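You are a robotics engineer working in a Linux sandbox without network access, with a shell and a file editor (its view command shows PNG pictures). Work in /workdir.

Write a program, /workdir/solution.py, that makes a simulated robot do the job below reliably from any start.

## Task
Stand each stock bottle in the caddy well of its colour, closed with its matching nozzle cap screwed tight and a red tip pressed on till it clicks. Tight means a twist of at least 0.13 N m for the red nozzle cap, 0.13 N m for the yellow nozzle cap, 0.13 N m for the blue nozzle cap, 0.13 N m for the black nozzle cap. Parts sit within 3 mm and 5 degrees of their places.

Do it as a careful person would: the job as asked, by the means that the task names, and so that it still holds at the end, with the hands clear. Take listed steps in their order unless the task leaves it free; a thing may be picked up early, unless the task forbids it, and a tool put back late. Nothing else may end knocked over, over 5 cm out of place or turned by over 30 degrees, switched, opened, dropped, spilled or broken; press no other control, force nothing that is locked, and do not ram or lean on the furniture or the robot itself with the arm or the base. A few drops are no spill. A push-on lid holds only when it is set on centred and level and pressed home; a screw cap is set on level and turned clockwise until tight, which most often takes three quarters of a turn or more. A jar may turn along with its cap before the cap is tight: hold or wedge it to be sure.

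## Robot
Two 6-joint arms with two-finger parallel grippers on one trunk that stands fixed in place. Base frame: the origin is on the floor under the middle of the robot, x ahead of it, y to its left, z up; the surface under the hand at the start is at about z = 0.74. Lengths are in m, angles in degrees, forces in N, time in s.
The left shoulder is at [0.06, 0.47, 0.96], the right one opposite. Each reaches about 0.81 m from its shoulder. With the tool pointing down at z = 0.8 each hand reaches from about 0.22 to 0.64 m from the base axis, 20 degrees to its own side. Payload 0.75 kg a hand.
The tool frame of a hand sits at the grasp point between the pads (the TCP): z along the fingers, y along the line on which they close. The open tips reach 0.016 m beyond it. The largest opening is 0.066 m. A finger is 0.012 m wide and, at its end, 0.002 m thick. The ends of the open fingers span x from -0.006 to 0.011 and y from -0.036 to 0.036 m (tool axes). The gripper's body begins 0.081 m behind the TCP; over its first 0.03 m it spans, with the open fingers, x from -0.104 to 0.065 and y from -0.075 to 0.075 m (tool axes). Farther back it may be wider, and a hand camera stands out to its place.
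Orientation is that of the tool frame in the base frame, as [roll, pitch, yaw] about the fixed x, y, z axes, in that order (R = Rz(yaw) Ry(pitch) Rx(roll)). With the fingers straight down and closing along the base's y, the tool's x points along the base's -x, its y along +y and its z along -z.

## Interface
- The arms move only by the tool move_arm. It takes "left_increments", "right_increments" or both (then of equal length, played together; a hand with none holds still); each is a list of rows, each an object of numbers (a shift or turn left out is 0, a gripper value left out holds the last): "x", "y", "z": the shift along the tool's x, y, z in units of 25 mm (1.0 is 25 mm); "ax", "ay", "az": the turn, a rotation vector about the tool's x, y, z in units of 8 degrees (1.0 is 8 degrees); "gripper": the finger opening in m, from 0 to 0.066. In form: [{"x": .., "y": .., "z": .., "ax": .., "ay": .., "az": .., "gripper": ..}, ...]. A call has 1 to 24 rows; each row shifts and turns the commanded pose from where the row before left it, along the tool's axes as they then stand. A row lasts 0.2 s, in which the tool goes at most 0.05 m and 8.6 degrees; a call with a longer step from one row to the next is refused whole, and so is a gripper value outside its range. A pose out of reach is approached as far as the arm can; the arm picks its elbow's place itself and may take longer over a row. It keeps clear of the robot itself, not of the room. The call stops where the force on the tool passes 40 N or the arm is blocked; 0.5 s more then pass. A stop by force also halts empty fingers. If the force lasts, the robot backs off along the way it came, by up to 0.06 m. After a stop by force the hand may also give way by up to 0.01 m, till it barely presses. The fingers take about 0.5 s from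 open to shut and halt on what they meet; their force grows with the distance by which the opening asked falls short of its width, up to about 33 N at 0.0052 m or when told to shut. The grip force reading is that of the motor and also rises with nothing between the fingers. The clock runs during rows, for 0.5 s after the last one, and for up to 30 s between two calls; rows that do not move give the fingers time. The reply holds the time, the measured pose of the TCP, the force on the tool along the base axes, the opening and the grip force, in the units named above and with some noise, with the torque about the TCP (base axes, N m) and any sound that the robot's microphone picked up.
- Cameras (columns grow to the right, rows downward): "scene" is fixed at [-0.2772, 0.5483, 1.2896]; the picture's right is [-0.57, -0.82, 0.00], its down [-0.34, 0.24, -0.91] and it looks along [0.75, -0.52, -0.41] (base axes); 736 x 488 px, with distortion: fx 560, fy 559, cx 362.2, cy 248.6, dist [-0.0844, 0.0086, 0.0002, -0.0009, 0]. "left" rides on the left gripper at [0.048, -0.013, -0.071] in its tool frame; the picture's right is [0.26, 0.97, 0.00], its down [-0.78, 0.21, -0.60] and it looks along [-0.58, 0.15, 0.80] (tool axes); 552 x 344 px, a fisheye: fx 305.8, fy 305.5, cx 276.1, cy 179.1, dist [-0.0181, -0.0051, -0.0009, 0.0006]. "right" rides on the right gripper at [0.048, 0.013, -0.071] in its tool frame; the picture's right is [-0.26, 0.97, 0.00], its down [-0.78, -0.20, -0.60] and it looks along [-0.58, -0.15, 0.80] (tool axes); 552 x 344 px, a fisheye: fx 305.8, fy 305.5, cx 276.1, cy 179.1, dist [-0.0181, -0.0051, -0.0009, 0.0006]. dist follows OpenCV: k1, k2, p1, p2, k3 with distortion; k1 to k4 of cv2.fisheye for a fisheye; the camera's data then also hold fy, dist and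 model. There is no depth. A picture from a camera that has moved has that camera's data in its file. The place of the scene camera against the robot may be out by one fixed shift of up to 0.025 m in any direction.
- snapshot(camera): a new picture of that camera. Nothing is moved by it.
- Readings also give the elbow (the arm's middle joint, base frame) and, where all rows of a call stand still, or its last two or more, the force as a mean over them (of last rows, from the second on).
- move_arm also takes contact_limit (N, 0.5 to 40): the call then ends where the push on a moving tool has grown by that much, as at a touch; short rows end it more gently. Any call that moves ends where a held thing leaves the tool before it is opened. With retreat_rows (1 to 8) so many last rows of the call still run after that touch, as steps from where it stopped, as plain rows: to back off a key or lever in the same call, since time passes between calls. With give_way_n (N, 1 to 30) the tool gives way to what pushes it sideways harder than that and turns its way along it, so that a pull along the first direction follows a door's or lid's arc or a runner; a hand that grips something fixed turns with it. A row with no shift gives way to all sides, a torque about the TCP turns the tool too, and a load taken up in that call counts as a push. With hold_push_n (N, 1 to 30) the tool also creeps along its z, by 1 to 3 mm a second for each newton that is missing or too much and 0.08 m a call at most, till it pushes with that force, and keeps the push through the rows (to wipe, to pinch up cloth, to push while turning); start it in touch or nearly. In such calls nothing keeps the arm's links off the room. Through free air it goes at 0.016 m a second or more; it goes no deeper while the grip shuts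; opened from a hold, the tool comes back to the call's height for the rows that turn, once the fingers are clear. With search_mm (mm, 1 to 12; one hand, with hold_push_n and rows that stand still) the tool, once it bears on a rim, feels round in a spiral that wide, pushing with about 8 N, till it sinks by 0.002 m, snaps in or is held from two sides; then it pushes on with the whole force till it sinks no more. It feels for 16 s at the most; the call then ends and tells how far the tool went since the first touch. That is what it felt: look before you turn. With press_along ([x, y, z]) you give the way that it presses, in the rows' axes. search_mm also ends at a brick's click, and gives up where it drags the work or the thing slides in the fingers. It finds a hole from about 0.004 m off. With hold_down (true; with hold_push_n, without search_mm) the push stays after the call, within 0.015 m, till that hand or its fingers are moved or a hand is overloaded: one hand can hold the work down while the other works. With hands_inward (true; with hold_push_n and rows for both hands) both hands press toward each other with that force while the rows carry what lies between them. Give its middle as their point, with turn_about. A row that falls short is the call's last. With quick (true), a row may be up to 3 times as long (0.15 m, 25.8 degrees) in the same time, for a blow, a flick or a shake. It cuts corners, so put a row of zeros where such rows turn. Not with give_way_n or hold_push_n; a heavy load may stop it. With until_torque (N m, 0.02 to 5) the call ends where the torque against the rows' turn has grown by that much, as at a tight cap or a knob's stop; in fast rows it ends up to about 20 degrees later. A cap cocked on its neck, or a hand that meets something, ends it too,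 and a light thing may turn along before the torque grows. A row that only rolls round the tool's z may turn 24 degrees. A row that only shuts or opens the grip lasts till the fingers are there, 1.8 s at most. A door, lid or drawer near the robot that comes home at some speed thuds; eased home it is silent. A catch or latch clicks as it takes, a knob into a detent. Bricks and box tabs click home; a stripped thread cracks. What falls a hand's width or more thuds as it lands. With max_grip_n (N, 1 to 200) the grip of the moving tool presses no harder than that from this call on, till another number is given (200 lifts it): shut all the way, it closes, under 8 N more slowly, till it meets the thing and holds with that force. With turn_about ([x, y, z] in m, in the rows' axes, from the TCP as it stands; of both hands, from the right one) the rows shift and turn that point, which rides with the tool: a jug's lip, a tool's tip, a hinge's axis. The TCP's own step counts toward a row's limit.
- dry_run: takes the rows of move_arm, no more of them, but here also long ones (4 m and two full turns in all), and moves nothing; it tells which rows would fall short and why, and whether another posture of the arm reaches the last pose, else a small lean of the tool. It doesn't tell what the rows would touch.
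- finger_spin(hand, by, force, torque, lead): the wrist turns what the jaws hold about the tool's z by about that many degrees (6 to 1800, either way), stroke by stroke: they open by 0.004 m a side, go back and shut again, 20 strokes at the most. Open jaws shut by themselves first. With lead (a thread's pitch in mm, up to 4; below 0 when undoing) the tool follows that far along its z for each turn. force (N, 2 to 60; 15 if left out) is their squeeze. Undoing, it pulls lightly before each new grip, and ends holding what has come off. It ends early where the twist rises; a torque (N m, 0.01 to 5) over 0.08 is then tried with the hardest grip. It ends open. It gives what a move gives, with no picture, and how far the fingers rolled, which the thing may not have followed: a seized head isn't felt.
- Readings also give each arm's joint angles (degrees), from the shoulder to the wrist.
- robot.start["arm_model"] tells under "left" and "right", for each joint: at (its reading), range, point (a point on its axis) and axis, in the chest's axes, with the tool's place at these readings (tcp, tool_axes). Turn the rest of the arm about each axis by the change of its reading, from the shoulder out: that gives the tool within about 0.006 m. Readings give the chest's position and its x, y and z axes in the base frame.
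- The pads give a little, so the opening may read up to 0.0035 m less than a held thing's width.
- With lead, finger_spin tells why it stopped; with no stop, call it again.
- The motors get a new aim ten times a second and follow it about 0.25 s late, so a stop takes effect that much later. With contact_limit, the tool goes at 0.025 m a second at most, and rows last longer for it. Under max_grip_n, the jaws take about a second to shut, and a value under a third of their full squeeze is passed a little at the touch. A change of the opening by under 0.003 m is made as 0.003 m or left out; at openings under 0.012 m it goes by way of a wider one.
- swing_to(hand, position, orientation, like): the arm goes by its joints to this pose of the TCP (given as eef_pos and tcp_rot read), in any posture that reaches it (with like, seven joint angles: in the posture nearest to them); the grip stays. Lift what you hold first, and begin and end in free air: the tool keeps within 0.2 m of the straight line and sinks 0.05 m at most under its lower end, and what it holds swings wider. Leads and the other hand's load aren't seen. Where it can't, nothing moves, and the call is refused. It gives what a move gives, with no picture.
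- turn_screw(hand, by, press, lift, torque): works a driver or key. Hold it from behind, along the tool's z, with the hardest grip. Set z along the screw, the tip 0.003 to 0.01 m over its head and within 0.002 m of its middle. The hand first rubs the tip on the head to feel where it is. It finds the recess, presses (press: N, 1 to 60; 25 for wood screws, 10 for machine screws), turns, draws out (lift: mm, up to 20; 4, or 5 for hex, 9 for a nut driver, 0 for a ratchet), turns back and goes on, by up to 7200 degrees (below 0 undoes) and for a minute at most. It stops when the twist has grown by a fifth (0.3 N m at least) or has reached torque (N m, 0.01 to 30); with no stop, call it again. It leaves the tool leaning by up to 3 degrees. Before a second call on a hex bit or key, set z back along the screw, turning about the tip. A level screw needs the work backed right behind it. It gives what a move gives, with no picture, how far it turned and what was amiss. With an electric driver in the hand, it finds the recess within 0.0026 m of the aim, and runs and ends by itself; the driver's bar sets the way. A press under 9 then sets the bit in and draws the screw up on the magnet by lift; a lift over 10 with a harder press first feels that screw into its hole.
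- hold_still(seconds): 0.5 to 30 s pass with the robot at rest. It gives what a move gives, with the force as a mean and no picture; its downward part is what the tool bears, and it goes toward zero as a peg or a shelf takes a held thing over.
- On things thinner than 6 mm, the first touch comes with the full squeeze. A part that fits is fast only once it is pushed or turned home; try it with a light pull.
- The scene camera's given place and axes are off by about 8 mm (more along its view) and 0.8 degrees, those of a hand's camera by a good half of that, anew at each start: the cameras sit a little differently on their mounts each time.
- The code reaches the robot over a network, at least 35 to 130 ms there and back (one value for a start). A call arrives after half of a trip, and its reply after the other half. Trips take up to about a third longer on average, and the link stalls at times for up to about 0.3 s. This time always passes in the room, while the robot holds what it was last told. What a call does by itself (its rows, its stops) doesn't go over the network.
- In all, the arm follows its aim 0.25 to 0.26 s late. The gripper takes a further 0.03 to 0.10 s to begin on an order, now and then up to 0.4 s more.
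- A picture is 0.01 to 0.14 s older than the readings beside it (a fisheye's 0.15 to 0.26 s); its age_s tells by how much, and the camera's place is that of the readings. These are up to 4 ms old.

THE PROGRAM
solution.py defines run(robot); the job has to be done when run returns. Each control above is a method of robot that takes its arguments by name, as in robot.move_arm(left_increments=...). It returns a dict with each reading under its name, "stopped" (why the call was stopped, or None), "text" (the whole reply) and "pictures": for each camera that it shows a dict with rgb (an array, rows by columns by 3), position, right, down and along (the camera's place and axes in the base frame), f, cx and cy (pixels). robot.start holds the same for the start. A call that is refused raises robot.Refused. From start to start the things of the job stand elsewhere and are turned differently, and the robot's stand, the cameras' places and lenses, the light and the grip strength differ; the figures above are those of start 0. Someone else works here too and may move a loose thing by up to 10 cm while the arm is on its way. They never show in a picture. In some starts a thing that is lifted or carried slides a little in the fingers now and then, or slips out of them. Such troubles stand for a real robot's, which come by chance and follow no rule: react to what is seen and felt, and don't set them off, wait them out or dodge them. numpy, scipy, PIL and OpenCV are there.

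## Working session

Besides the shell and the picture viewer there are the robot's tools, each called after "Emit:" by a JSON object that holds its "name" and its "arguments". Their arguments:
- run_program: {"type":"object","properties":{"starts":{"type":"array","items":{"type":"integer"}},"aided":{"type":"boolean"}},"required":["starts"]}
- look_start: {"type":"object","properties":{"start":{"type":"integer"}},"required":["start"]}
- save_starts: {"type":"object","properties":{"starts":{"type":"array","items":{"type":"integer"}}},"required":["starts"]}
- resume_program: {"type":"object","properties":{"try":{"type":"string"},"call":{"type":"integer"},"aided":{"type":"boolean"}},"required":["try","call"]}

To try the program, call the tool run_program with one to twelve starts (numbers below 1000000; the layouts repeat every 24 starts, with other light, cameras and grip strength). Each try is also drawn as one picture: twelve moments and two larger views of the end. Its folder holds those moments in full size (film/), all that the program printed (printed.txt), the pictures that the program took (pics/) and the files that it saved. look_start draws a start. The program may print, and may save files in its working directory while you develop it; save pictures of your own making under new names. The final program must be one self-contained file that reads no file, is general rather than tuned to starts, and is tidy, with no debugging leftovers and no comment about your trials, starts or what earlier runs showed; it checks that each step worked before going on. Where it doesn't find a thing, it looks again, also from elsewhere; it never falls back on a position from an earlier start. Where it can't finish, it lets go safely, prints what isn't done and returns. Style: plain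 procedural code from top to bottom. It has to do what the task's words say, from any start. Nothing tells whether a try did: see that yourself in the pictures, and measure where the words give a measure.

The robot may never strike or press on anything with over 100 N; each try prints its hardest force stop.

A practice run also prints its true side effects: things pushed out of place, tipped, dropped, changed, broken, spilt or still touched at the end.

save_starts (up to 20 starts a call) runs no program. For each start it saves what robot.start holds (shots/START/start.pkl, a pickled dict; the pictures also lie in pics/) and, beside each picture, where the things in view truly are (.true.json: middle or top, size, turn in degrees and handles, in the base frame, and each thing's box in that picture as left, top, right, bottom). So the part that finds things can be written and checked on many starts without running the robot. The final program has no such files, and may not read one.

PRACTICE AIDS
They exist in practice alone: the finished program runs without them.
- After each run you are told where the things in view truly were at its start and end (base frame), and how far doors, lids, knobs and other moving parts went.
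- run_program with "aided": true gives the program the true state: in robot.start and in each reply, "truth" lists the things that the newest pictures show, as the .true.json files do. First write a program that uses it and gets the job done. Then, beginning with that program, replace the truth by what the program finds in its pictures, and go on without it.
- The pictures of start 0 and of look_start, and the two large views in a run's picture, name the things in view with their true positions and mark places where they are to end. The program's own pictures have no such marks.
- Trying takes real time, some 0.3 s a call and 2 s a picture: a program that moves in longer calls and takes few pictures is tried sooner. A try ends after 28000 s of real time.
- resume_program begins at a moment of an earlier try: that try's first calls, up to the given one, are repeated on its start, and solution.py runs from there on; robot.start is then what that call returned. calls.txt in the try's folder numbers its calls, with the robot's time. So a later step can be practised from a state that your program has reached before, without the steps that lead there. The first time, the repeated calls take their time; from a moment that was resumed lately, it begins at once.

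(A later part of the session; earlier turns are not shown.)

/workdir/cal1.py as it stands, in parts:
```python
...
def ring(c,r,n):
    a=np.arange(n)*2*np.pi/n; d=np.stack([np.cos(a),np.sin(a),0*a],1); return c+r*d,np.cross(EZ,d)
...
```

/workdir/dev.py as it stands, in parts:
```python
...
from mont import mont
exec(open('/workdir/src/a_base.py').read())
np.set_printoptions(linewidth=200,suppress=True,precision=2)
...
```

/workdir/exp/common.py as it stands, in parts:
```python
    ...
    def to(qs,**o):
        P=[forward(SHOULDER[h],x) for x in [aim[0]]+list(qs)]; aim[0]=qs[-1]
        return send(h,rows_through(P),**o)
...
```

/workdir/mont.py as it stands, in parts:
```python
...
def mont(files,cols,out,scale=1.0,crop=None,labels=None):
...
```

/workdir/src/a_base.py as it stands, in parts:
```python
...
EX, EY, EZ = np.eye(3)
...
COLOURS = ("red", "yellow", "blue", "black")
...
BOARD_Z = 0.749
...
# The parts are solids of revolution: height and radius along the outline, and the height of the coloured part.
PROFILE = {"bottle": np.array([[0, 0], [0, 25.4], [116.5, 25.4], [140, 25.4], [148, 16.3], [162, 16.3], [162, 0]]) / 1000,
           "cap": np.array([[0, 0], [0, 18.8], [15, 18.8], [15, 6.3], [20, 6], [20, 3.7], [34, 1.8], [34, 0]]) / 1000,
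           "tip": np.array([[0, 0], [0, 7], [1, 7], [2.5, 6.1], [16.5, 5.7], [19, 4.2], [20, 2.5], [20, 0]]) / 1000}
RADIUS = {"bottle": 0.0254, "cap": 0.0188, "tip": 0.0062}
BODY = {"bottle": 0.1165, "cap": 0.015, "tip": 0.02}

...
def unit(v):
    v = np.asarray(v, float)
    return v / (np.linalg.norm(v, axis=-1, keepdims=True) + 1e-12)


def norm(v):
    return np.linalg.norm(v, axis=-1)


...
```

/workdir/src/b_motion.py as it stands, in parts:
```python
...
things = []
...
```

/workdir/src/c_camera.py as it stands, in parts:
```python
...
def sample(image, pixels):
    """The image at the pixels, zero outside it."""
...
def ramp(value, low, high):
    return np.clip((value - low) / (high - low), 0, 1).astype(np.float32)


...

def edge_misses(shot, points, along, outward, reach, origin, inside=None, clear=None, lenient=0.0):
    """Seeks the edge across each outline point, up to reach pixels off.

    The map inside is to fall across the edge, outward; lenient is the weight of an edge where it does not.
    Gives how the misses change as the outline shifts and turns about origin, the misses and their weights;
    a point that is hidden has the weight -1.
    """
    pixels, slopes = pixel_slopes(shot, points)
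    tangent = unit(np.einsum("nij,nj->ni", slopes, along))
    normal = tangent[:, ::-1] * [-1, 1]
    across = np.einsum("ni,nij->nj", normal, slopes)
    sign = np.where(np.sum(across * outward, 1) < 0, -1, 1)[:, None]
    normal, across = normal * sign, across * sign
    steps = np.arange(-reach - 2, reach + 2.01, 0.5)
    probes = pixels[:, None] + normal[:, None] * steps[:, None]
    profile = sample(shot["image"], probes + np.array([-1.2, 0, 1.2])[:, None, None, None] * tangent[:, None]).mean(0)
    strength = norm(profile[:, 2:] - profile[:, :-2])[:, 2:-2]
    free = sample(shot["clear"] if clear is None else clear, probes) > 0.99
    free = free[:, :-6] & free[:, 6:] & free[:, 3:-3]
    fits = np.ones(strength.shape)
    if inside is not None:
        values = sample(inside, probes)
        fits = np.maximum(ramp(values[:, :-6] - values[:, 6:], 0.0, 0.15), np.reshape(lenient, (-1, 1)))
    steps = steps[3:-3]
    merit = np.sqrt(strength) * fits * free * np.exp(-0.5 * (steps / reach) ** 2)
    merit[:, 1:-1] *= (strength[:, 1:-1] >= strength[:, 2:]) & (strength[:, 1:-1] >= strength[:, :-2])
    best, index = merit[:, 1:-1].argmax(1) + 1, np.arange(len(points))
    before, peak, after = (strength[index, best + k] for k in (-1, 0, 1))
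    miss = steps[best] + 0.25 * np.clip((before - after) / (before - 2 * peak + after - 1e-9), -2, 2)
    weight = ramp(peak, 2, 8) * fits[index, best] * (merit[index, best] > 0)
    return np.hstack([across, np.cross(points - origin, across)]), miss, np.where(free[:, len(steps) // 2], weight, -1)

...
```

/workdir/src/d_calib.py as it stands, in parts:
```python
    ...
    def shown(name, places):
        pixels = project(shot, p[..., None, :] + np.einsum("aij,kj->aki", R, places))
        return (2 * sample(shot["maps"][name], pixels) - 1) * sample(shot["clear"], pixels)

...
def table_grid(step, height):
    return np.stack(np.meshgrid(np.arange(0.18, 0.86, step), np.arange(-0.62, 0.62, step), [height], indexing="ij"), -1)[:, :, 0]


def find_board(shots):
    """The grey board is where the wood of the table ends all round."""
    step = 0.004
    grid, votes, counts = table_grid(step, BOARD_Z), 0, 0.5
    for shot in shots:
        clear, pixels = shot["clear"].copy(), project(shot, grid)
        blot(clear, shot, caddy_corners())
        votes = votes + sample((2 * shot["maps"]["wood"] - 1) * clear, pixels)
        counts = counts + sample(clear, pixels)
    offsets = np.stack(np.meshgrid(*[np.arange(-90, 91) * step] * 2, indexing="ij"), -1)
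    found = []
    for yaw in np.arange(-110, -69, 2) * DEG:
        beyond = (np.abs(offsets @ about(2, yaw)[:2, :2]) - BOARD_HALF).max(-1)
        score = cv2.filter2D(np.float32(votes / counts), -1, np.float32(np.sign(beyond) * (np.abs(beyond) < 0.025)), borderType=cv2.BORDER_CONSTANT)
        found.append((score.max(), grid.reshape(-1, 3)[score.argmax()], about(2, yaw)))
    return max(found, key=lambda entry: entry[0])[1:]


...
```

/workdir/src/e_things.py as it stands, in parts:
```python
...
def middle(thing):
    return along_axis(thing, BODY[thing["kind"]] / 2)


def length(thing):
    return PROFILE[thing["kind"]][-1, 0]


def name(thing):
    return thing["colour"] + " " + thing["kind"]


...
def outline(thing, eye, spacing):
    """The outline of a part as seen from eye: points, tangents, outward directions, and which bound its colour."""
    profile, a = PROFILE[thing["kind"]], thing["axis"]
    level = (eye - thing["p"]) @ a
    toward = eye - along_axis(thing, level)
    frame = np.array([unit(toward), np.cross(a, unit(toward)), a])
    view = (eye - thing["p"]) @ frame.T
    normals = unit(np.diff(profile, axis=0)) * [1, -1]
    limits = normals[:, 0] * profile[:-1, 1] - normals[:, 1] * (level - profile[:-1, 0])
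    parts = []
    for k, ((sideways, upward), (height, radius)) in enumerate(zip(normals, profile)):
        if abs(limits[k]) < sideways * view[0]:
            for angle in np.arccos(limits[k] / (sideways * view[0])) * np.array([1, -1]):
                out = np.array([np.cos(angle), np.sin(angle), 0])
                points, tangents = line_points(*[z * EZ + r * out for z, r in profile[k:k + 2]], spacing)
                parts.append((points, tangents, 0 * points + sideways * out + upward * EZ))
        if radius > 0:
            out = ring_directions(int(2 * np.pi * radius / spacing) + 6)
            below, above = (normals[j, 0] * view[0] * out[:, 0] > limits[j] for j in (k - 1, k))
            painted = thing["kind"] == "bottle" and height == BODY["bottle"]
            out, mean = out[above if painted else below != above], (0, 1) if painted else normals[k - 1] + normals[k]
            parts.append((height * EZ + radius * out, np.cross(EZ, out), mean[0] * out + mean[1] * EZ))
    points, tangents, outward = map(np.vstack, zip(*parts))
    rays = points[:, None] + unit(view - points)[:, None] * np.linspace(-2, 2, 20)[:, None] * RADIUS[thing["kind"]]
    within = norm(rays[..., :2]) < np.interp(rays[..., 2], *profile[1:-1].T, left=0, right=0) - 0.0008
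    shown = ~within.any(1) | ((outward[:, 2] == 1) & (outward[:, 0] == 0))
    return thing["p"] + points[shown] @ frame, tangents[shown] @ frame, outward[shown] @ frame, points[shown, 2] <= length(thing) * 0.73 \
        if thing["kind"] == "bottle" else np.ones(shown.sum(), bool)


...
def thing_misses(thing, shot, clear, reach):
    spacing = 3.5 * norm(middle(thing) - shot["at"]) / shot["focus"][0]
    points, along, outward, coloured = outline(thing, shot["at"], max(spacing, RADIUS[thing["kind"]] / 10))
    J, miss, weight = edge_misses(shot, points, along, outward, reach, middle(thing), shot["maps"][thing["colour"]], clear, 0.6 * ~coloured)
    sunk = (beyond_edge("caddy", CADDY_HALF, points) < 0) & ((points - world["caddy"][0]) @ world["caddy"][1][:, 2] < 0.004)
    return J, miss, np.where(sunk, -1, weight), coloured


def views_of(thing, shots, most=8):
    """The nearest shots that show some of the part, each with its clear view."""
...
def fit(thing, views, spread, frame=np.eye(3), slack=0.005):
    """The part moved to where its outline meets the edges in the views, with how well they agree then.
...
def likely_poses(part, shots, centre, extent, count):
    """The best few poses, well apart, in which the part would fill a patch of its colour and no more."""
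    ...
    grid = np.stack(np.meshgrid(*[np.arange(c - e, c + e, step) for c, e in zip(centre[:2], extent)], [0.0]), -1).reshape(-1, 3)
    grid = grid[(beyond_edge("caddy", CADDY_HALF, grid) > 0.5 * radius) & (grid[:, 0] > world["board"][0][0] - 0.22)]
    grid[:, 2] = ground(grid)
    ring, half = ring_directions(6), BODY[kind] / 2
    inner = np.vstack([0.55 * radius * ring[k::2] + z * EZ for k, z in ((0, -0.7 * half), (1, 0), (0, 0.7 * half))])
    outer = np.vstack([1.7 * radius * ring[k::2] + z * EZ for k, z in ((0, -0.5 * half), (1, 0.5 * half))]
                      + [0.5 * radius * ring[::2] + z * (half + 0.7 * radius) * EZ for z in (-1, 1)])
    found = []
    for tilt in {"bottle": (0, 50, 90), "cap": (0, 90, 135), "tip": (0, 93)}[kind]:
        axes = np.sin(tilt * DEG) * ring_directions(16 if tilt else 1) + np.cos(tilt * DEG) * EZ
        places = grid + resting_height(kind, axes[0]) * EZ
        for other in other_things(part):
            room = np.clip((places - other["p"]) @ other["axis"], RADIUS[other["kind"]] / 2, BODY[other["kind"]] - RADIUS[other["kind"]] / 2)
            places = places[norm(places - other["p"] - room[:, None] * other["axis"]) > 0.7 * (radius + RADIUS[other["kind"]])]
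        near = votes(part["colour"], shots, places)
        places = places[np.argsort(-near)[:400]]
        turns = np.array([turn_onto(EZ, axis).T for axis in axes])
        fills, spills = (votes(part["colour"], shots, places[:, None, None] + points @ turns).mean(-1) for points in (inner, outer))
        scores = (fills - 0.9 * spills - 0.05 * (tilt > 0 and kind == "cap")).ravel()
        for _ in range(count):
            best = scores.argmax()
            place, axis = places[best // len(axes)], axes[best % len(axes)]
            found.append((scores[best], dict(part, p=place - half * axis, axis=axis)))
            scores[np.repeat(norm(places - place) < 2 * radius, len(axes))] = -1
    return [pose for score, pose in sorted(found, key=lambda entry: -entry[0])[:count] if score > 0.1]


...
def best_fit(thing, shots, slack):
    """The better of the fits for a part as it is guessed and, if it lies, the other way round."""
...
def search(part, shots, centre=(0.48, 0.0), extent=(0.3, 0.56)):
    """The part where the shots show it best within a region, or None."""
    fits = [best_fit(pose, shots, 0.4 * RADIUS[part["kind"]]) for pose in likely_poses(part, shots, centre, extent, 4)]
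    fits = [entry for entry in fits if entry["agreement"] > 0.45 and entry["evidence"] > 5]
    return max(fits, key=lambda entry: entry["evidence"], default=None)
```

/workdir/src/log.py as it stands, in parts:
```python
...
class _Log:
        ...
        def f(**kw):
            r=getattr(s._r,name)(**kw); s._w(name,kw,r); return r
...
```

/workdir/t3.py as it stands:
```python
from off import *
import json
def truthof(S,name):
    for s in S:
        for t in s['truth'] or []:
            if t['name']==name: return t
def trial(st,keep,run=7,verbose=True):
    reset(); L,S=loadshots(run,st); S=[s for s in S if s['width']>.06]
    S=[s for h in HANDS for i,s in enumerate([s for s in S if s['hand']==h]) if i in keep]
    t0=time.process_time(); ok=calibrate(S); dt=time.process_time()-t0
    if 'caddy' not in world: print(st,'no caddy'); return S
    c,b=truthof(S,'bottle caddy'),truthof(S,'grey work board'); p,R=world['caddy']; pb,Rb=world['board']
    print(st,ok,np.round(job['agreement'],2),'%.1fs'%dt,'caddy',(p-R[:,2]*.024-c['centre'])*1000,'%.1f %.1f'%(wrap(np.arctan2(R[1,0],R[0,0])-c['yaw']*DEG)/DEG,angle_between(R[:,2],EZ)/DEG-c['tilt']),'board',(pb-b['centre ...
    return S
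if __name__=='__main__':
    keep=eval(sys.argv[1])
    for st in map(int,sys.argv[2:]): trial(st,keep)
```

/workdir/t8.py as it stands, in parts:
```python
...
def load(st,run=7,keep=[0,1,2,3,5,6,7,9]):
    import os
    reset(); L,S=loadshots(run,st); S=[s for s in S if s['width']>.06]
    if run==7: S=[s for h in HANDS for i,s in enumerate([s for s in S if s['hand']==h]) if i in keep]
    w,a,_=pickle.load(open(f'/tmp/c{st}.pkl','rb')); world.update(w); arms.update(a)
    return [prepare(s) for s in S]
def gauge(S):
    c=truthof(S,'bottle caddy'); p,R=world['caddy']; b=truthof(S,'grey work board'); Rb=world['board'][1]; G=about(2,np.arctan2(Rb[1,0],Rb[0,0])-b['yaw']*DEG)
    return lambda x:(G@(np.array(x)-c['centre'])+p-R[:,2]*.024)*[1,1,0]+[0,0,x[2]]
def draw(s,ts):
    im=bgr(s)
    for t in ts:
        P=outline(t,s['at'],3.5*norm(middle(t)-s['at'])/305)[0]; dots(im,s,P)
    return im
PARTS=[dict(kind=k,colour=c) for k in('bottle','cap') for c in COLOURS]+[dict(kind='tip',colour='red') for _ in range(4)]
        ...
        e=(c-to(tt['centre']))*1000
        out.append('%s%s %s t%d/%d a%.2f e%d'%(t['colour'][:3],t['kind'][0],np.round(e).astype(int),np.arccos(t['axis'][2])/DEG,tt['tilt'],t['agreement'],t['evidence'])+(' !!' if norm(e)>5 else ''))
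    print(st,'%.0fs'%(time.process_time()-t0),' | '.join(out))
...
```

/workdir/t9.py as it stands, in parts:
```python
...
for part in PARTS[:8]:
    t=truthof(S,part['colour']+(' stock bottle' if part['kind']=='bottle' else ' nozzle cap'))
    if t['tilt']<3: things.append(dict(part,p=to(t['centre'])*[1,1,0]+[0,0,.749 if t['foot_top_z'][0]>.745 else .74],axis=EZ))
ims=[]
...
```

View /workdir/v/a.png

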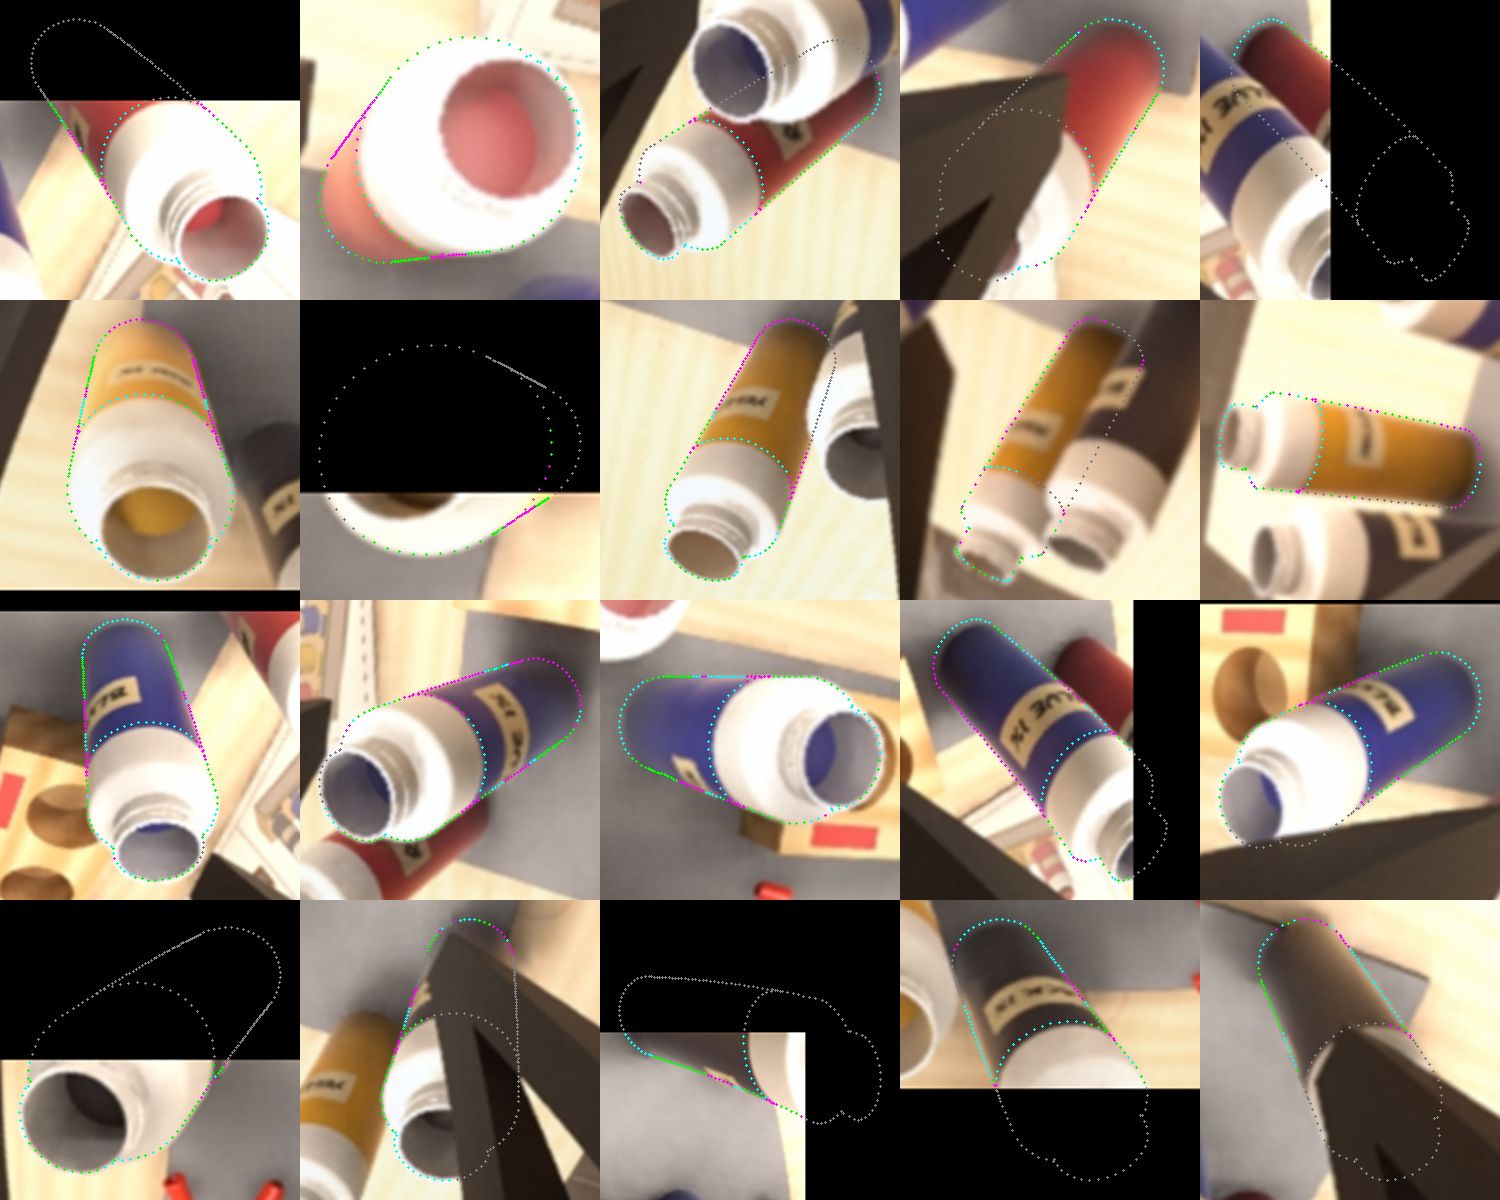

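```bash
cd /workdir && python3 - <<'E'
s=open('src/c_camera.py').read()
s=s.replace("inside=None, clear=None, lenient=0.0):","inside, clear=None, lenient=0.0, depth=0.0):")
s=s.replace('''    fits = np.ones(strength.shape)
    if inside is not None:
        values = sample(inside, probes)
        fits = np.maximum(ramp(values[:, :-6] - values[:, 6:], 0.0, 0.15), np.reshape(lenient, (-1, 1)))
''','''    values, deeper = sample(inside, probes), sample(inside, probes - depth * normal[:, None])
    fits = np.maximum(ramp(values[:, :-6] - values[:, 6:], 0.0, 0.15), 0.8 * ramp(deeper[:, :-6] - values[:, 6:], 0.0, 0.15))
    fits = np.maximum(fits, np.reshape(lenient, (-1, 1)))
''').replace("The map inside is to fall across the edge, outward; lenient","The map inside is to fall across the edge, or from depth pixels within it; lenient")
open('src/c_camera.py','w').write(s)
s=open('src/e_things.py').read()
s=s.replace('''    spacing = 3.5 * norm(middle(thing) - shot["at"]) / shot["focus"][0]
    points, along, outward, coloured = outline(thing, shot["at"], max(spacing, RADIUS[thing["kind"]] / 10))
    J, miss, weight = edge_misses(shot, points, along, outward, reach, middle(thing), shot["maps"][thing["colour"]], clear, 0.6 * ~coloured)
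''','''    radius, pixel = RADIUS[thing["kind"]], norm(middle(thing) - shot["at"]) / shot["focus"][0]
    points, along, outward, coloured = outline(thing, shot["at"], max(3.5 * pixel, radius / 8))
    J, miss, weight = edge_misses(shot, points, along, outward, reach, middle(thing), shot["maps"][thing["colour"]], clear,
                                  0.6 * ~coloured, radius / pixel * (0.35 if thing["kind"] == "bottle" else 0.05))
''')
open('src/e_things.py','w').write(s)
E
cat > t10.py <<'E'
from t8 import *
D={}
for st in range(48,60):
    S=load(st); to=gauge(S)
    for part in PARTS[:8]:
        t=truthof(S,part['colour']+(' stock bottle' if part['kind']=='bottle' else ' nozzle cap'))
        if t['tilt']<1 and not(st==49 and part['number']==3): things.append(dict(part,p=to(t['centre'])*[1,1,0]+[0,0,.749 if t['foot_top_z'][0]>.745 else .74],axis=EZ))
    for t in things:
        V=views_of(t,S); f=fit(t,V,[.01,.01,1e-5,1e-4,1e-4,.3])
        for s,cl in V:
            px=norm(middle(f)-s['at'])/s['focus'][0]
            P,A,O,c=outline(f,s['at'],max(3.5*px,RADIUS[f['kind']]/8)); J,m,w,c=thing_misses(f,s,cl,5)
            z=(P-f['p'])@f['axis']; ring=np.abs(A@f['axis'])<.01; r=unit((P-f['p'])*[1,1,0])
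            for i in np.where(w>.45)[0]:
                key=(f['kind'],'ring',round(z[i]*1000,1)) if ring[i] else (f['kind'],'side',PROFILE[f['kind']][np.searchsorted(PROFILE[f['kind']][:,0],z[i])-1,0]*1000)
                D.setdefault(key,[]).append([m[i],J[i,:3]@r[i]/1000,J[i,2]/1000,COLOURS.index(f['colour'])])
for k in sorted(D):
    X=np.array(D[k]); x=np.zeros(2)
    for _ in range(10):
        w=1/(1+((X[:,0]-X[:,1:3]@x)/.7)**2); A=X[:,1:3]*[1,k[1]=='ring']; x=np.linalg.solve(A.T@(A*w[:,None])+np.eye(2),A.T@(X[:,0]*w))
    print(k,len(X),'dr,dz',x,'med px',[round(float(np.median(X[X[:,3]==c,0])),2) for c in range(4)],'mad %.2f'%np.median(np.abs(X[:,0]-X[:,1:3]@x)))
E
python3 t10.py
```

```text
('bottle', 'ring', np.float64(-0.0)) 4340 dr,dz [-0.25  4.46] med px [-1.59, -1.7, -1.38, -1.32] mad 0.45
('bottle', 'ring', np.float64(116.5)) 3674 dr,dz [0.11 2.52] med px [1.35, 1.53, 1.38, 1.36] mad 0.43
('bottle', 'ring', np.float64(140.0)) 3223 dr,dz [-0.24  1.8 ] med px [0.21, 0.34, 0.38, 0.5] mad 0.61
('bottle', 'ring', np.float64(148.0)) 67 dr,dz [0.28 0.05] med px [0.57, 0.4, -0.1, 0.36] mad 1.02
('bottle', 'ring', np.float64(162.0)) 3253 dr,dz [-1.52  0.37] med px [-0.99, -0.71, -1.1, -1.15] mad 0.65
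('bottle', 'side', np.float64(0.0)) 11053 dr,dz [-0.39  0.  ] med px [-0.37, -0.2, -0.53, -0.47] mad 0.55
('bottle', 'side', np.float64(116.5)) 2380 dr,dz [-0.01  0.  ] med px [-0.2, -0.03, -0.07, 0.1] mad 0.58
('bottle', 'side', np.float64(140.0)) 271 dr,dz [2.52 0.  ] med px [1.19, 1.03, 1.25, 1.61] mad 0.81
('bottle', 'side', np.float64(148.0)) 549 dr,dz [-1.06  0.  ] med px [-1.3, -0.43, -1.45, -1.45] mad 1.23
('cap', 'ring', np.float64(0.0)) 3365 dr,dz [0.04 1.61] med px [-0.54, -0.55, -0.5, -0.39] mad 0.23
('cap', 'ring', np.float64(15.0)) 3893 dr,dz [ 0.26 -1.07] med px [-0.23, -0.07, -0.19, -0.24] mad 0.21
('cap', 'ring', np.float64(20.0)) 2 dr,dz [0.05 0.09] med px [0.2, nan, nan, nan] mad 0.20
('cap', 'ring', np.float64(34.0)) 445 dr,dz [ 0.35 -0.94] med px [-0.17, -0.72, -0.27, -0.13] mad 0.37
('cap', 'side', np.float64(0.0)) 1270 dr,dz [0.41 0.  ] med px [0.28, 0.02, 0.32, 0.61] mad 0.30
('cap', 'side', np.float64(20.0)) 270 dr,dz [0.37 0.  ] med px [0.18, 0.5, 0.16, 0.16] mad 0.22
numpy/_core/fromnumeric.py:3860: RuntimeWarning: Mean of empty slice.
  return _methods._mean(a, axis=axis, dtype=dtype,
numpy/_core/_methods.py:144: RuntimeWarning: invalid value encountered in scalar divide
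  ret = ret.dtype.type(ret / rcount)
```

```bash
cd /workdir && python3 - <<'E'
s=open('src/a_base.py').read()
a=s.index('PROFILE = '); b=s.index('           "tip": np.array')
s=s[:a]+'''PROFILE = {"bottle": np.array([[0, 0], [0, 22], [3.5, 25.2], [118, 25.3], [140, 25.3], [145.5, 21.5], [149, 15.4], [162, 15], [162, 0]]) / 1000,
           "cap": np.array([[0, 0], [0, 18.2], [1, 19.1], [13, 19.1], [15, 16.6], [15, 6.3], [20, 6], [20, 3.8], [33.5, 2], [33.5, 0]]) / 1000,
'''+s[b:]
s=s.replace('"bottle": 0.1165','"bottle": 0.118')
open('src/a_base.py','w').write(s)
s=open('src/d_calib.py').read()
s=s.replace("table_grid(step, BOARD_Z), 0, 0.5","table_grid(step, BOARD_Z - 0.001), 0, 0.5")
open('src/d_calib.py','w').write(s)
s=open('src/e_things.py').read()
s=s.replace('height == BODY["bottle"]','abs(height - BODY["bottle"]) < 1e-6').replace('"cap": (0, 90, 135), "tip": (0, 93)','"cap": (0, 20, 90, 140), "tip": (0, 55, 93, 130)')
s=s.replace('''    return thing["p"] + points[shown] @ frame, tangents[shown] @ frame, outward[shown] @ frame, points[shown, 2] <= length(thing) * 0.73 \\
        if thing["kind"] == "bottle" else np.ones(shown.sum(), bool)
''','''    coloured = (points[:, 2] < BODY["bottle"] + 1e-6)[shown]
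    return thing["p"] + points[shown] @ frame, tangents[shown] @ frame, outward[shown] @ frame, coloured
''')
s=s.replace('''        scores = (fills - 0.9 * spills - 0.05 * (tilt > 0 and kind == "cap")).ravel()
        for _ in range(count):
            best = scores.argmax()
            place, axis = places[best // len(axes)], axes[best % len(axes)]
            found.append((scores[best], dict(part, p=place - half * axis, axis=axis)))
            scores[np.repeat(norm(places - place) < 2 * radius, len(axes))] = -1
    return [pose for score, pose in sorted(found, key=lambda entry: -entry[0])[:count] if score > 0.1]
''','''        scores = (fills - 0.9 * spills).ravel()
        for _ in range(count):
            best = scores.argmax()
            place, axis = places[best // len(axes)], axes[best % len(axes)]
            found.append((scores[best], dict(part, p=place - half * axis, axis=axis)))
            scores[np.repeat(norm(places - place) < 2 * radius, len(axes))] = -1
    top = max(score for score, _ in found)
    return [pose for score, pose in found if score > max(0.1, 0.6 * top)]
''').replace("likely_poses(part, shots, centre, extent, 4)","likely_poses(part, shots, centre, extent, 2)")
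open('src/e_things.py','w').write(s)
E
export OMP_NUM_THREADS=1 OPENBLAS_NUM_THREADS=1; python3 t6.py | cut -c1-90; python3 t10.py 2>/dev/null; sed -i "s/out.append('%s%s %s t%d/(norm(e)>2.2 or abs(np.arccos(t['axis'][2])\/DEG-tt['tilt'])>5 or t['agreement']<.55) and out.append('%s%s %s t%d/" t8.py; python3 t8.py 48 49 50 51 52 53 > /tmp/o1 & python3 t8.py 54 55 56 57 58 59; wait; cat /tmp/o1
```

```text
48 True [0.98 0.98] 2.2s caddy [ 1.54  3.38 -0.18] 0.2 0.1 board [1.41 3.36] 0.2 [0.91 1. 
49 True [0.93 1.  ] 2.2s caddy [ 2.02 -1.91  0.05] -0.5 0.2 board [ 1.38 -2.32] -0.0 [0.99
50 True [0.96 0.94] 2.3s caddy [2.69 2.73 0.22] 0.4 0.1 board [2.39 2.16] 0.4 [0.95 1.   1
51 True [0.98 0.97] 2.3s caddy [-1.31 -3.6   0.37] -0.6 0.5 board [-1.49 -3.01] -0.6 [1.05
52 True [0.97 0.97] 2.3s caddy [-6.24  4.37 -0.06] 0.5 0.1 board [-6.39  3.55] 0.5 [1.01 1
53 True [0.96 0.98] 2.5s caddy [ 2.72 -4.71  0.2 ] -0.6 0.1 board [ 2.8  -4.34] -0.7 [0.95
54 True [0.94 0.95] 2.2s caddy [2.11 3.65 1.66] 0.2 -0.7 board [1.88 2.06] 0.3 [0.95 1.   
55 True [0.97 0.98] 2.3s caddy [ 0.56 -1.77 -0.1 ] -0.2 0.1 board [ 0.32 -1.76] -0.3 [0.96
56 True [0.94 0.97] 2.3s caddy [-4.38 -6.52  0.26] -1.4 0.1 board [-4.24 -6.22] -0.9 [1.  
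57 True [0.98 0.98] 2.1s caddy [-4.93 -5.31 -0.45] -0.8 0.1 board [-5.16 -4.  ] -0.6 [1.  
58 True [0.97 0.98] 2.2s caddy [ 1.18  2.05 -0.23] 0.3 0.2 board [0.86 1.48] 0.3 [0.92 1. 
59 True [0.97 0.97] 2.3s caddy [-0.68 -2.91  0.19] -0.3 0.2 board [-0.97 -2.72] -0.3 [0.95
('bottle', 'ring', np.float64(-0.0)) 292 dr,dz [0.22 0.54] med px [-0.18, -0.08, -0.16, -0.41] mad 0.22
('bottle', 'ring', np.float64(3.5)) 4084 dr,dz [-0.07  0.51] med px [-0.2, -0.25, -0.23, -0.14] mad 0.30
('bottle', 'ring', np.float64(118.0)) 3519 dr,dz [0.08 0.06] med px [-0.01, -0.01, -0.04, -0.04] mad 0.31
('bottle', 'ring', np.float64(140.0)) 2827 dr,dz [-0.02  0.61] med px [0.12, 0.12, 0.18, 0.26] mad 0.50
('bottle', 'ring', np.float64(145.5)) 559 dr,dz [ 1.   -1.14] med px [-0.04, -0.26, -0.17, -0.09] mad 1.02
('bottle', 'ring', np.float64(149.0)) 9 dr,dz [0.84 0.57] med px [1.32, 1.17, nan, nan] mad 0.84
('bottle', 'ring', np.float64(162.0)) 2862 dr,dz [-0.19 -0.47] med px [-0.52, -0.41, -0.57, -0.62] mad 0.53
('bottle', 'side', np.float64(0.0)) 175 dr,dz [-0.1  0. ] med px [-0.09, 0.03, -0.01, 0.1] mad 0.17
('bottle', 'side', np.float64(3.5)) 10755 dr,dz [-0.34  0.  ] med px [-0.3, -0.14, -0.46, -0.46] mad 0.49
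('bottle', 'side', np.float64(118.0)) 2298 dr,dz [0.07 0.  ] med px [-0.26, 0.08, -0.01, 0.23] mad 0.53
('bottle', 'side', np.float64(140.0)) 617 dr,dz [0.87 0.  ] med px [0.65, 0.38, 0.81, 0.64] mad 0.48
('bottle', 'side', np.float64(145.5)) 52 dr,dz [-0.9  0. ] med px [-0.36, -0.29, -1.37, nan] mad 0.65
('bottle', 'side', np.float64(149.0)) 430 dr,dz [-0.54  0.  ] med px [-0.43, 0.3, -0.86, -0.63] mad 0.96
('cap', 'ring', np.float64(-0.0)) 542 dr,dz [0.47 0.41] med px [-0.03, -0.0, -0.04, -0.06] mad 0.14
('cap', 'ring', np.float64(1.0)) 2852 dr,dz [-0.11  0.02] med px [-0.09, -0.14, -0.09, -0.03] mad 0.22
('cap', 'ring', np.float64(13.0)) 3616 dr,dz [-0.01 -0.11] med px [-0.09, -0.01, -0.05, -0.06] mad 0.20
('cap', 'ring', np.float64(15.0)) 252 dr,dz [ 0.27 -0.35] med px [-0.26, 0.16, -0.17, -0.04] mad 0.26
('cap', 'ring', np.float64(20.0)) 12 dr,dz [0.1 0.1] med px [-0.03, 0.94, 0.31, nan] mad 0.15
('cap', 'ring', np.float64(33.5)) 420 dr,dz [ 0.35 -1.47] med px [-0.48, -1.02, -0.59, -0.48] mad 0.38
('cap', 'side', np.float64(0.0)) 414 dr,dz [0.06 0.  ] med px [-0.01, 0.07, -0.02, 0.0] mad 0.16
('cap', 'side', np.float64(1.0)) 1043 dr,dz [0.14 0.  ] med px [0.1, -0.22, 0.15, 0.36] mad 0.30
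('cap', 'side', np.float64(13.0)) 296 dr,dz [-0.21  0.  ] med px [-0.14, 0.01, -0.05, -0.11] mad 0.19
('cap', 'side', np.float64(20.0)) 253 dr,dz [0.09 0.  ] med px [0.01, 0.27, 0.0, -0.01] mad 0.17
54 12s MISSING red bottle | MISSING yellow bottle | MISSING blue cap | redt [-2 -1  0] t118/93 a0.70 e100 | MISSING red tip | MISSING red tip
55 13s MISSING yellow bottle | blub [0 0 0] t0/0 a0.54 e148
56 13s MISSING blue bottle | redt [ 0 -1  0] t77/93 a0.85 e141
57 13s MISSING yellow bottle
58 12s redt [  -7 -272    1] t92/93 a0.47 e20 !!
59 13s yelb [0 0 0] t0/0 a0.50 e90 | redt [1 0 0] t106/93 a0.88 e151
48 13s MISSING red bottle | yelb [0 0 0] t0/0 a0.48 e85
49 12s yelb [0 0 0] t0/0 a0.55 e86 | MISSING black bottle
50 13s MISSING red bottle | MISSING yellow bottle | blub [0 0 0] t0/0 a0.48 e117 | MISSING black bottle
51 13s MISSING red bottle | MISSING yellow bottle | blub [0 0 0] t0/0 a0.50 e132
52 12s MISSING red bottle | MISSING yellow bottle | blub [0 0 0] t0/0 a0.50 e134 | MISSING black bottle | bluc [ 0 -1  0] t5/0 a0.90 e101
53 13s redb [ 0 -1  0] t0/0 a0.48 e92 | MISSING yellow bottle | MISSING blue bottle
```

```bash
cd /workdir && cat > t11.py <<'E'
from t8 import *
st=int(sys.argv[1]); S=load(st); to=gauge(S)
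for part in PARTS:
    if part['number'] in eval(sys.argv[2]):
        print(name(part),[to(t['centre']) for t in S[0]['truth']+S[5]['truth'] if t['name'].startswith(part['colour']) and t['name'].endswith(part['kind'])][:4])
        for pose in likely_poses(part,S,(.48,0),(.3,.56),2):
            f=best_fit(pose,S,0.4*RADIUS[part['kind']]); print('  ',middle(pose)*1000,pose['axis'],'->',middle(f)*1000,f['axis'],'%.2f %d'%(f['agreement'],f['evidence']))
    t=search(part,S)
    if t: things.append(t)
mont([draw(s,things) for s in S],4,'v/a.png',.8)
E
python3 t11.py 52 "[0,1,3]" & python3 t11.py 48 "[0]"; wait; python3 t11.py 54 "[0,1,6,10]"
```

```text
red bottle [array([0.62, 0.42, 0.77]), array([0.62, 0.42, 0.77])]
   [586.4 354.4 799. ] [0. 0. 1.] -> [587.4  360.26 801.32] [-0.13 -0.14  0.98] 0.37 -2
   [599.1  392.5  794.98] [0.29 0.71 0.64] -> [599.02 392.31 791.55] [0.23 0.76 0.61] 0.35 -13
   [573.7  329.   794.98] [-0.   -0.77  0.64] -> [584.27 328.88 793.46] [-0.09 -0.71  0.69] 0.17 -107
   [599.1 379.8 765.3] [-0.71 -0.71  0.  ] -> [591.83 367.03 767.04] [-0.49 -0.87  0.12] 0.44 21
   [611.8 430.6 765.3] [-0.71 -0.71  0.  ] -> [605.71 420.25 765.54] [-0.68 -0.71  0.15] 0.15 -97
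red bottle [array([0.66, 0.35, 0.77]), array([0.66, 0.35, 0.77])]
   [599.1 341.7 799. ] [0. 0. 1.] -> [605.07 348.92 793.98] [ 0.17 -0.03  0.98] 0.30 -41
   [611.8  341.7  794.98] [0.77 0.   0.64] -> [622.22 349.94 794.68] [0.68 0.01 0.73] 0.30 -41
   [611.8 354.4 765.3] [-0.92 -0.38  0.  ] -> [597.15 349.77 765.3 ] [1.   0.05 0.  ] 0.43 49
   [662.6 367.1 765.3] [-0.92  0.38  0.  ] -> [647.26 372.79 765.23] [-0.92  0.38  0.12] 0.19 -86
yellow bottle [array([0.41, 0.27, 0.83]), array([0.41, 0.27, 0.83])]
   [ 497.5 -255.2  808. ] [0. 0. 1.] -> [ 505.71 -259.71  814.84] [-0.08  0.08  0.99] 0.13 -171
   [ 510.2  -280.6   803.98] [ 0.29 -0.71  0.64] -> [ 518.99 -288.85  799.85] [ 0.22 -0.64  0.73] 0.11 -150
   [ 472.1  -242.5   803.98] [-0.77  0.    0.64] -> [ 464.84 -258.67  804.41] [-0.71  0.2   0.68] 0.12 -194
   [ 484.8 -229.8  774.3] [ 0.38 -0.92  0.  ] -> [ 470.25 -235.47  772.54] [ 0.59 -0.77 -0.24] 0.09 -199
   [ 522.9 -267.9  774.3] [-0.71  0.71  0.  ] -> [ 516.47 -269.88  773.6 ] [-0.64  0.76 -0.1 ] 0.05 -215
black bottle [array([0.4 , 0.17, 0.83]), array([0.4 , 0.17, 0.83])]
   [395.9 151.2 808. ] [0. 0. 1.] -> [396.61 165.09 808.69] [-0.03 -0.16  0.99] 0.32 -45
   [243.5  62.3 799. ] [0. 0. 1.] -> [229.02  64.7  800.  ] [ 0.1  -0.05  0.99] 0.12 -78
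   [395.9  176.6  803.98] [0.29 0.71 0.64] -> [399.07 174.48 802.82] [0.4  0.68 0.62] 0.18 -144
   [230.8   24.2  794.98] [-0.29 -0.71  0.64] -> [224.86  20.18 792.54] [-0.11 -0.76  0.64] 0.11 -105
   [395.9 189.3 774.3] [-0.38 -0.92  0.  ] -> [394.42 194.82 768.12] [0.3  0.96 0.01] 0.14 -172
   [230.8  24.2 765.3] [0.38 0.92 0.  ] -> [227.28  22.78 765.3 ] [-0.28 -0.96  0.  ] 0.08 -123
red bottle [array([0.45, 0.3 , 0.83]), array([0.45, 0.3 , 0.83])]
   [446.7 278.2 808. ] [0. 0. 1.] -> [452.46 299.57 808.  ] [0. 0. 1.] 0.35 -8
   [ 307.  -255.2  799. ] [0. 0. 1.] -> [ 304.78 -272.97  799.  ] [0. 0. 1.] 0.14 -84
   [ 307.   -255.2   794.98] [-0.54  0.54  0.64] -> [ 292.41 -257.82  795.33] [-0.43  0.61  0.67] 0.20 -74
   [434.   265.5  803.98] [-0.54 -0.54  0.64] -> [426.87 274.08 802.57] [-0.52 -0.51  0.69] 0.21 -96
   [ 319.7 -255.2  774.3] [-0.38 -0.92  0.  ] -> [ 326.98 -247.    774.3 ] [ 0.33  0.94 -0.  ] 0.09 -130
   [ 307.  -306.   765.3] [-0. -1.  0.] -> [ 304.97 -323.83  765.3 ] [-0.07 -1.   -0.  ] 0.19 -61
yellow bottle [array([0.36, 0.3 , 0.83]), array([0.36, 0.3 , 0.83])]
   [370.5 290.9 808. ] [0. 0. 1.] -> [364.64 300.79 808.  ] [0. 0. 1.] 0.45 55
   [370.5  303.6  803.98] [0.   0.77 0.64] -> [363.96 310.5  803.54] [-0.    0.78  0.63] 0.16 -94
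blue cap [array([ 0.39, -0.22,  0.77]), array([ 0.39, -0.22,  0.77])]
   [ 574.8 -409.6  747.5] [0. 0. 1.] -> [ 577.62 -409.09  750.8 ] [-0.03 -0.1   0.99] 0.35 0
   [ 640.6 -428.4  747.5] [0. 0. 1.] -> [ 638.25 -420.71  747.5 ] [0. 0. 1.] 0.34 -2
   [ 631.2  -409.6   753.27] [0.32 0.13 0.94] -> [ 634.03 -417.43  753.85] [0.24 0.15 0.96] 0.33 -4
   [ 574.8  -400.2   753.27] [ 0.13 -0.32  0.94] -> [ 575.03 -405.68  752.17] [ 0.08 -0.17  0.98] 0.34 -1
   [ 631.2 -409.6  759.1] [0.92 0.38 0.  ] -> [ 635.08 -414.14  758.56] [ 0.95  0.28 -0.11] 0.31 -12
   [ 537.2 -466.   759.1] [0.92 0.38 0.  ] -> [ 537.03 -472.64  759.1 ] [0.99 0.15 0.  ] 0.31 -10
   [ 574.8 -400.2  761.2] [-0.25  0.59 -0.77] -> [ 575.72 -404.15  754.29] [-0.17  0.8  -0.57] 0.34 -1
   [ 631.2 -409.6  761.2] [-0.59 -0.25 -0.77] -> [ 634.1  -415.4   757.54] [-0.47 -0.51 -0.72] 0.34 0
red tip [array([ 0.35, -0.01,  0.76]), array([ 0.4 , -0.01,  0.76]), array([0.39, 0.08, 0.76]), array([ 0.34, -0.15,  0.76])]
   [ 297.8 -290.3  750. ] [0. 0. 1.] -> [ 297.8 -290.3  750. ] [0. 0. 1.] 0.00 0
   [ 319.5 -265.5  759. ] [0. 0. 1.] -> [ 320.35 -269.95  759.  ] [0. 0. 1.] 0.23 -17
   [ 325.7  -293.4   760.47] [-0.58 -0.58  0.57] -> [ 324.4  -292.35  760.52] [-0.53 -0.63  0.57] 0.33 0
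   [ 328.8  -274.8   760.47] [-0.   -0.82  0.57] -> [ 325.77 -282.53  759.46] [-0.1  -0.81  0.57] 0.40 10
   [341.2  -14.4  755.52] [-0.92  0.38 -0.05] -> [342.78 -11.29 755.54] [-0.94  0.35 -0.05] 0.34 0
   [ 322.6  -296.5   755.52] [ 0.92  0.38 -0.05] -> [ 319.96 -292.6   755.54] [-0.87 -0.49 -0.05] 0.32 0
   [ 328.8 -271.7  758. ] [-0.29  0.71 -0.64] -> [ 323.6  -273.63  756.48] [-0.26  0.7  -0.66] 0.39 8
   [ 297.8 -290.3  749. ] [ 0.    0.77 -0.64] -> [ 297.8 -290.3  749. ] [ 0.    0.77 -0.64] 0.00 -2
```

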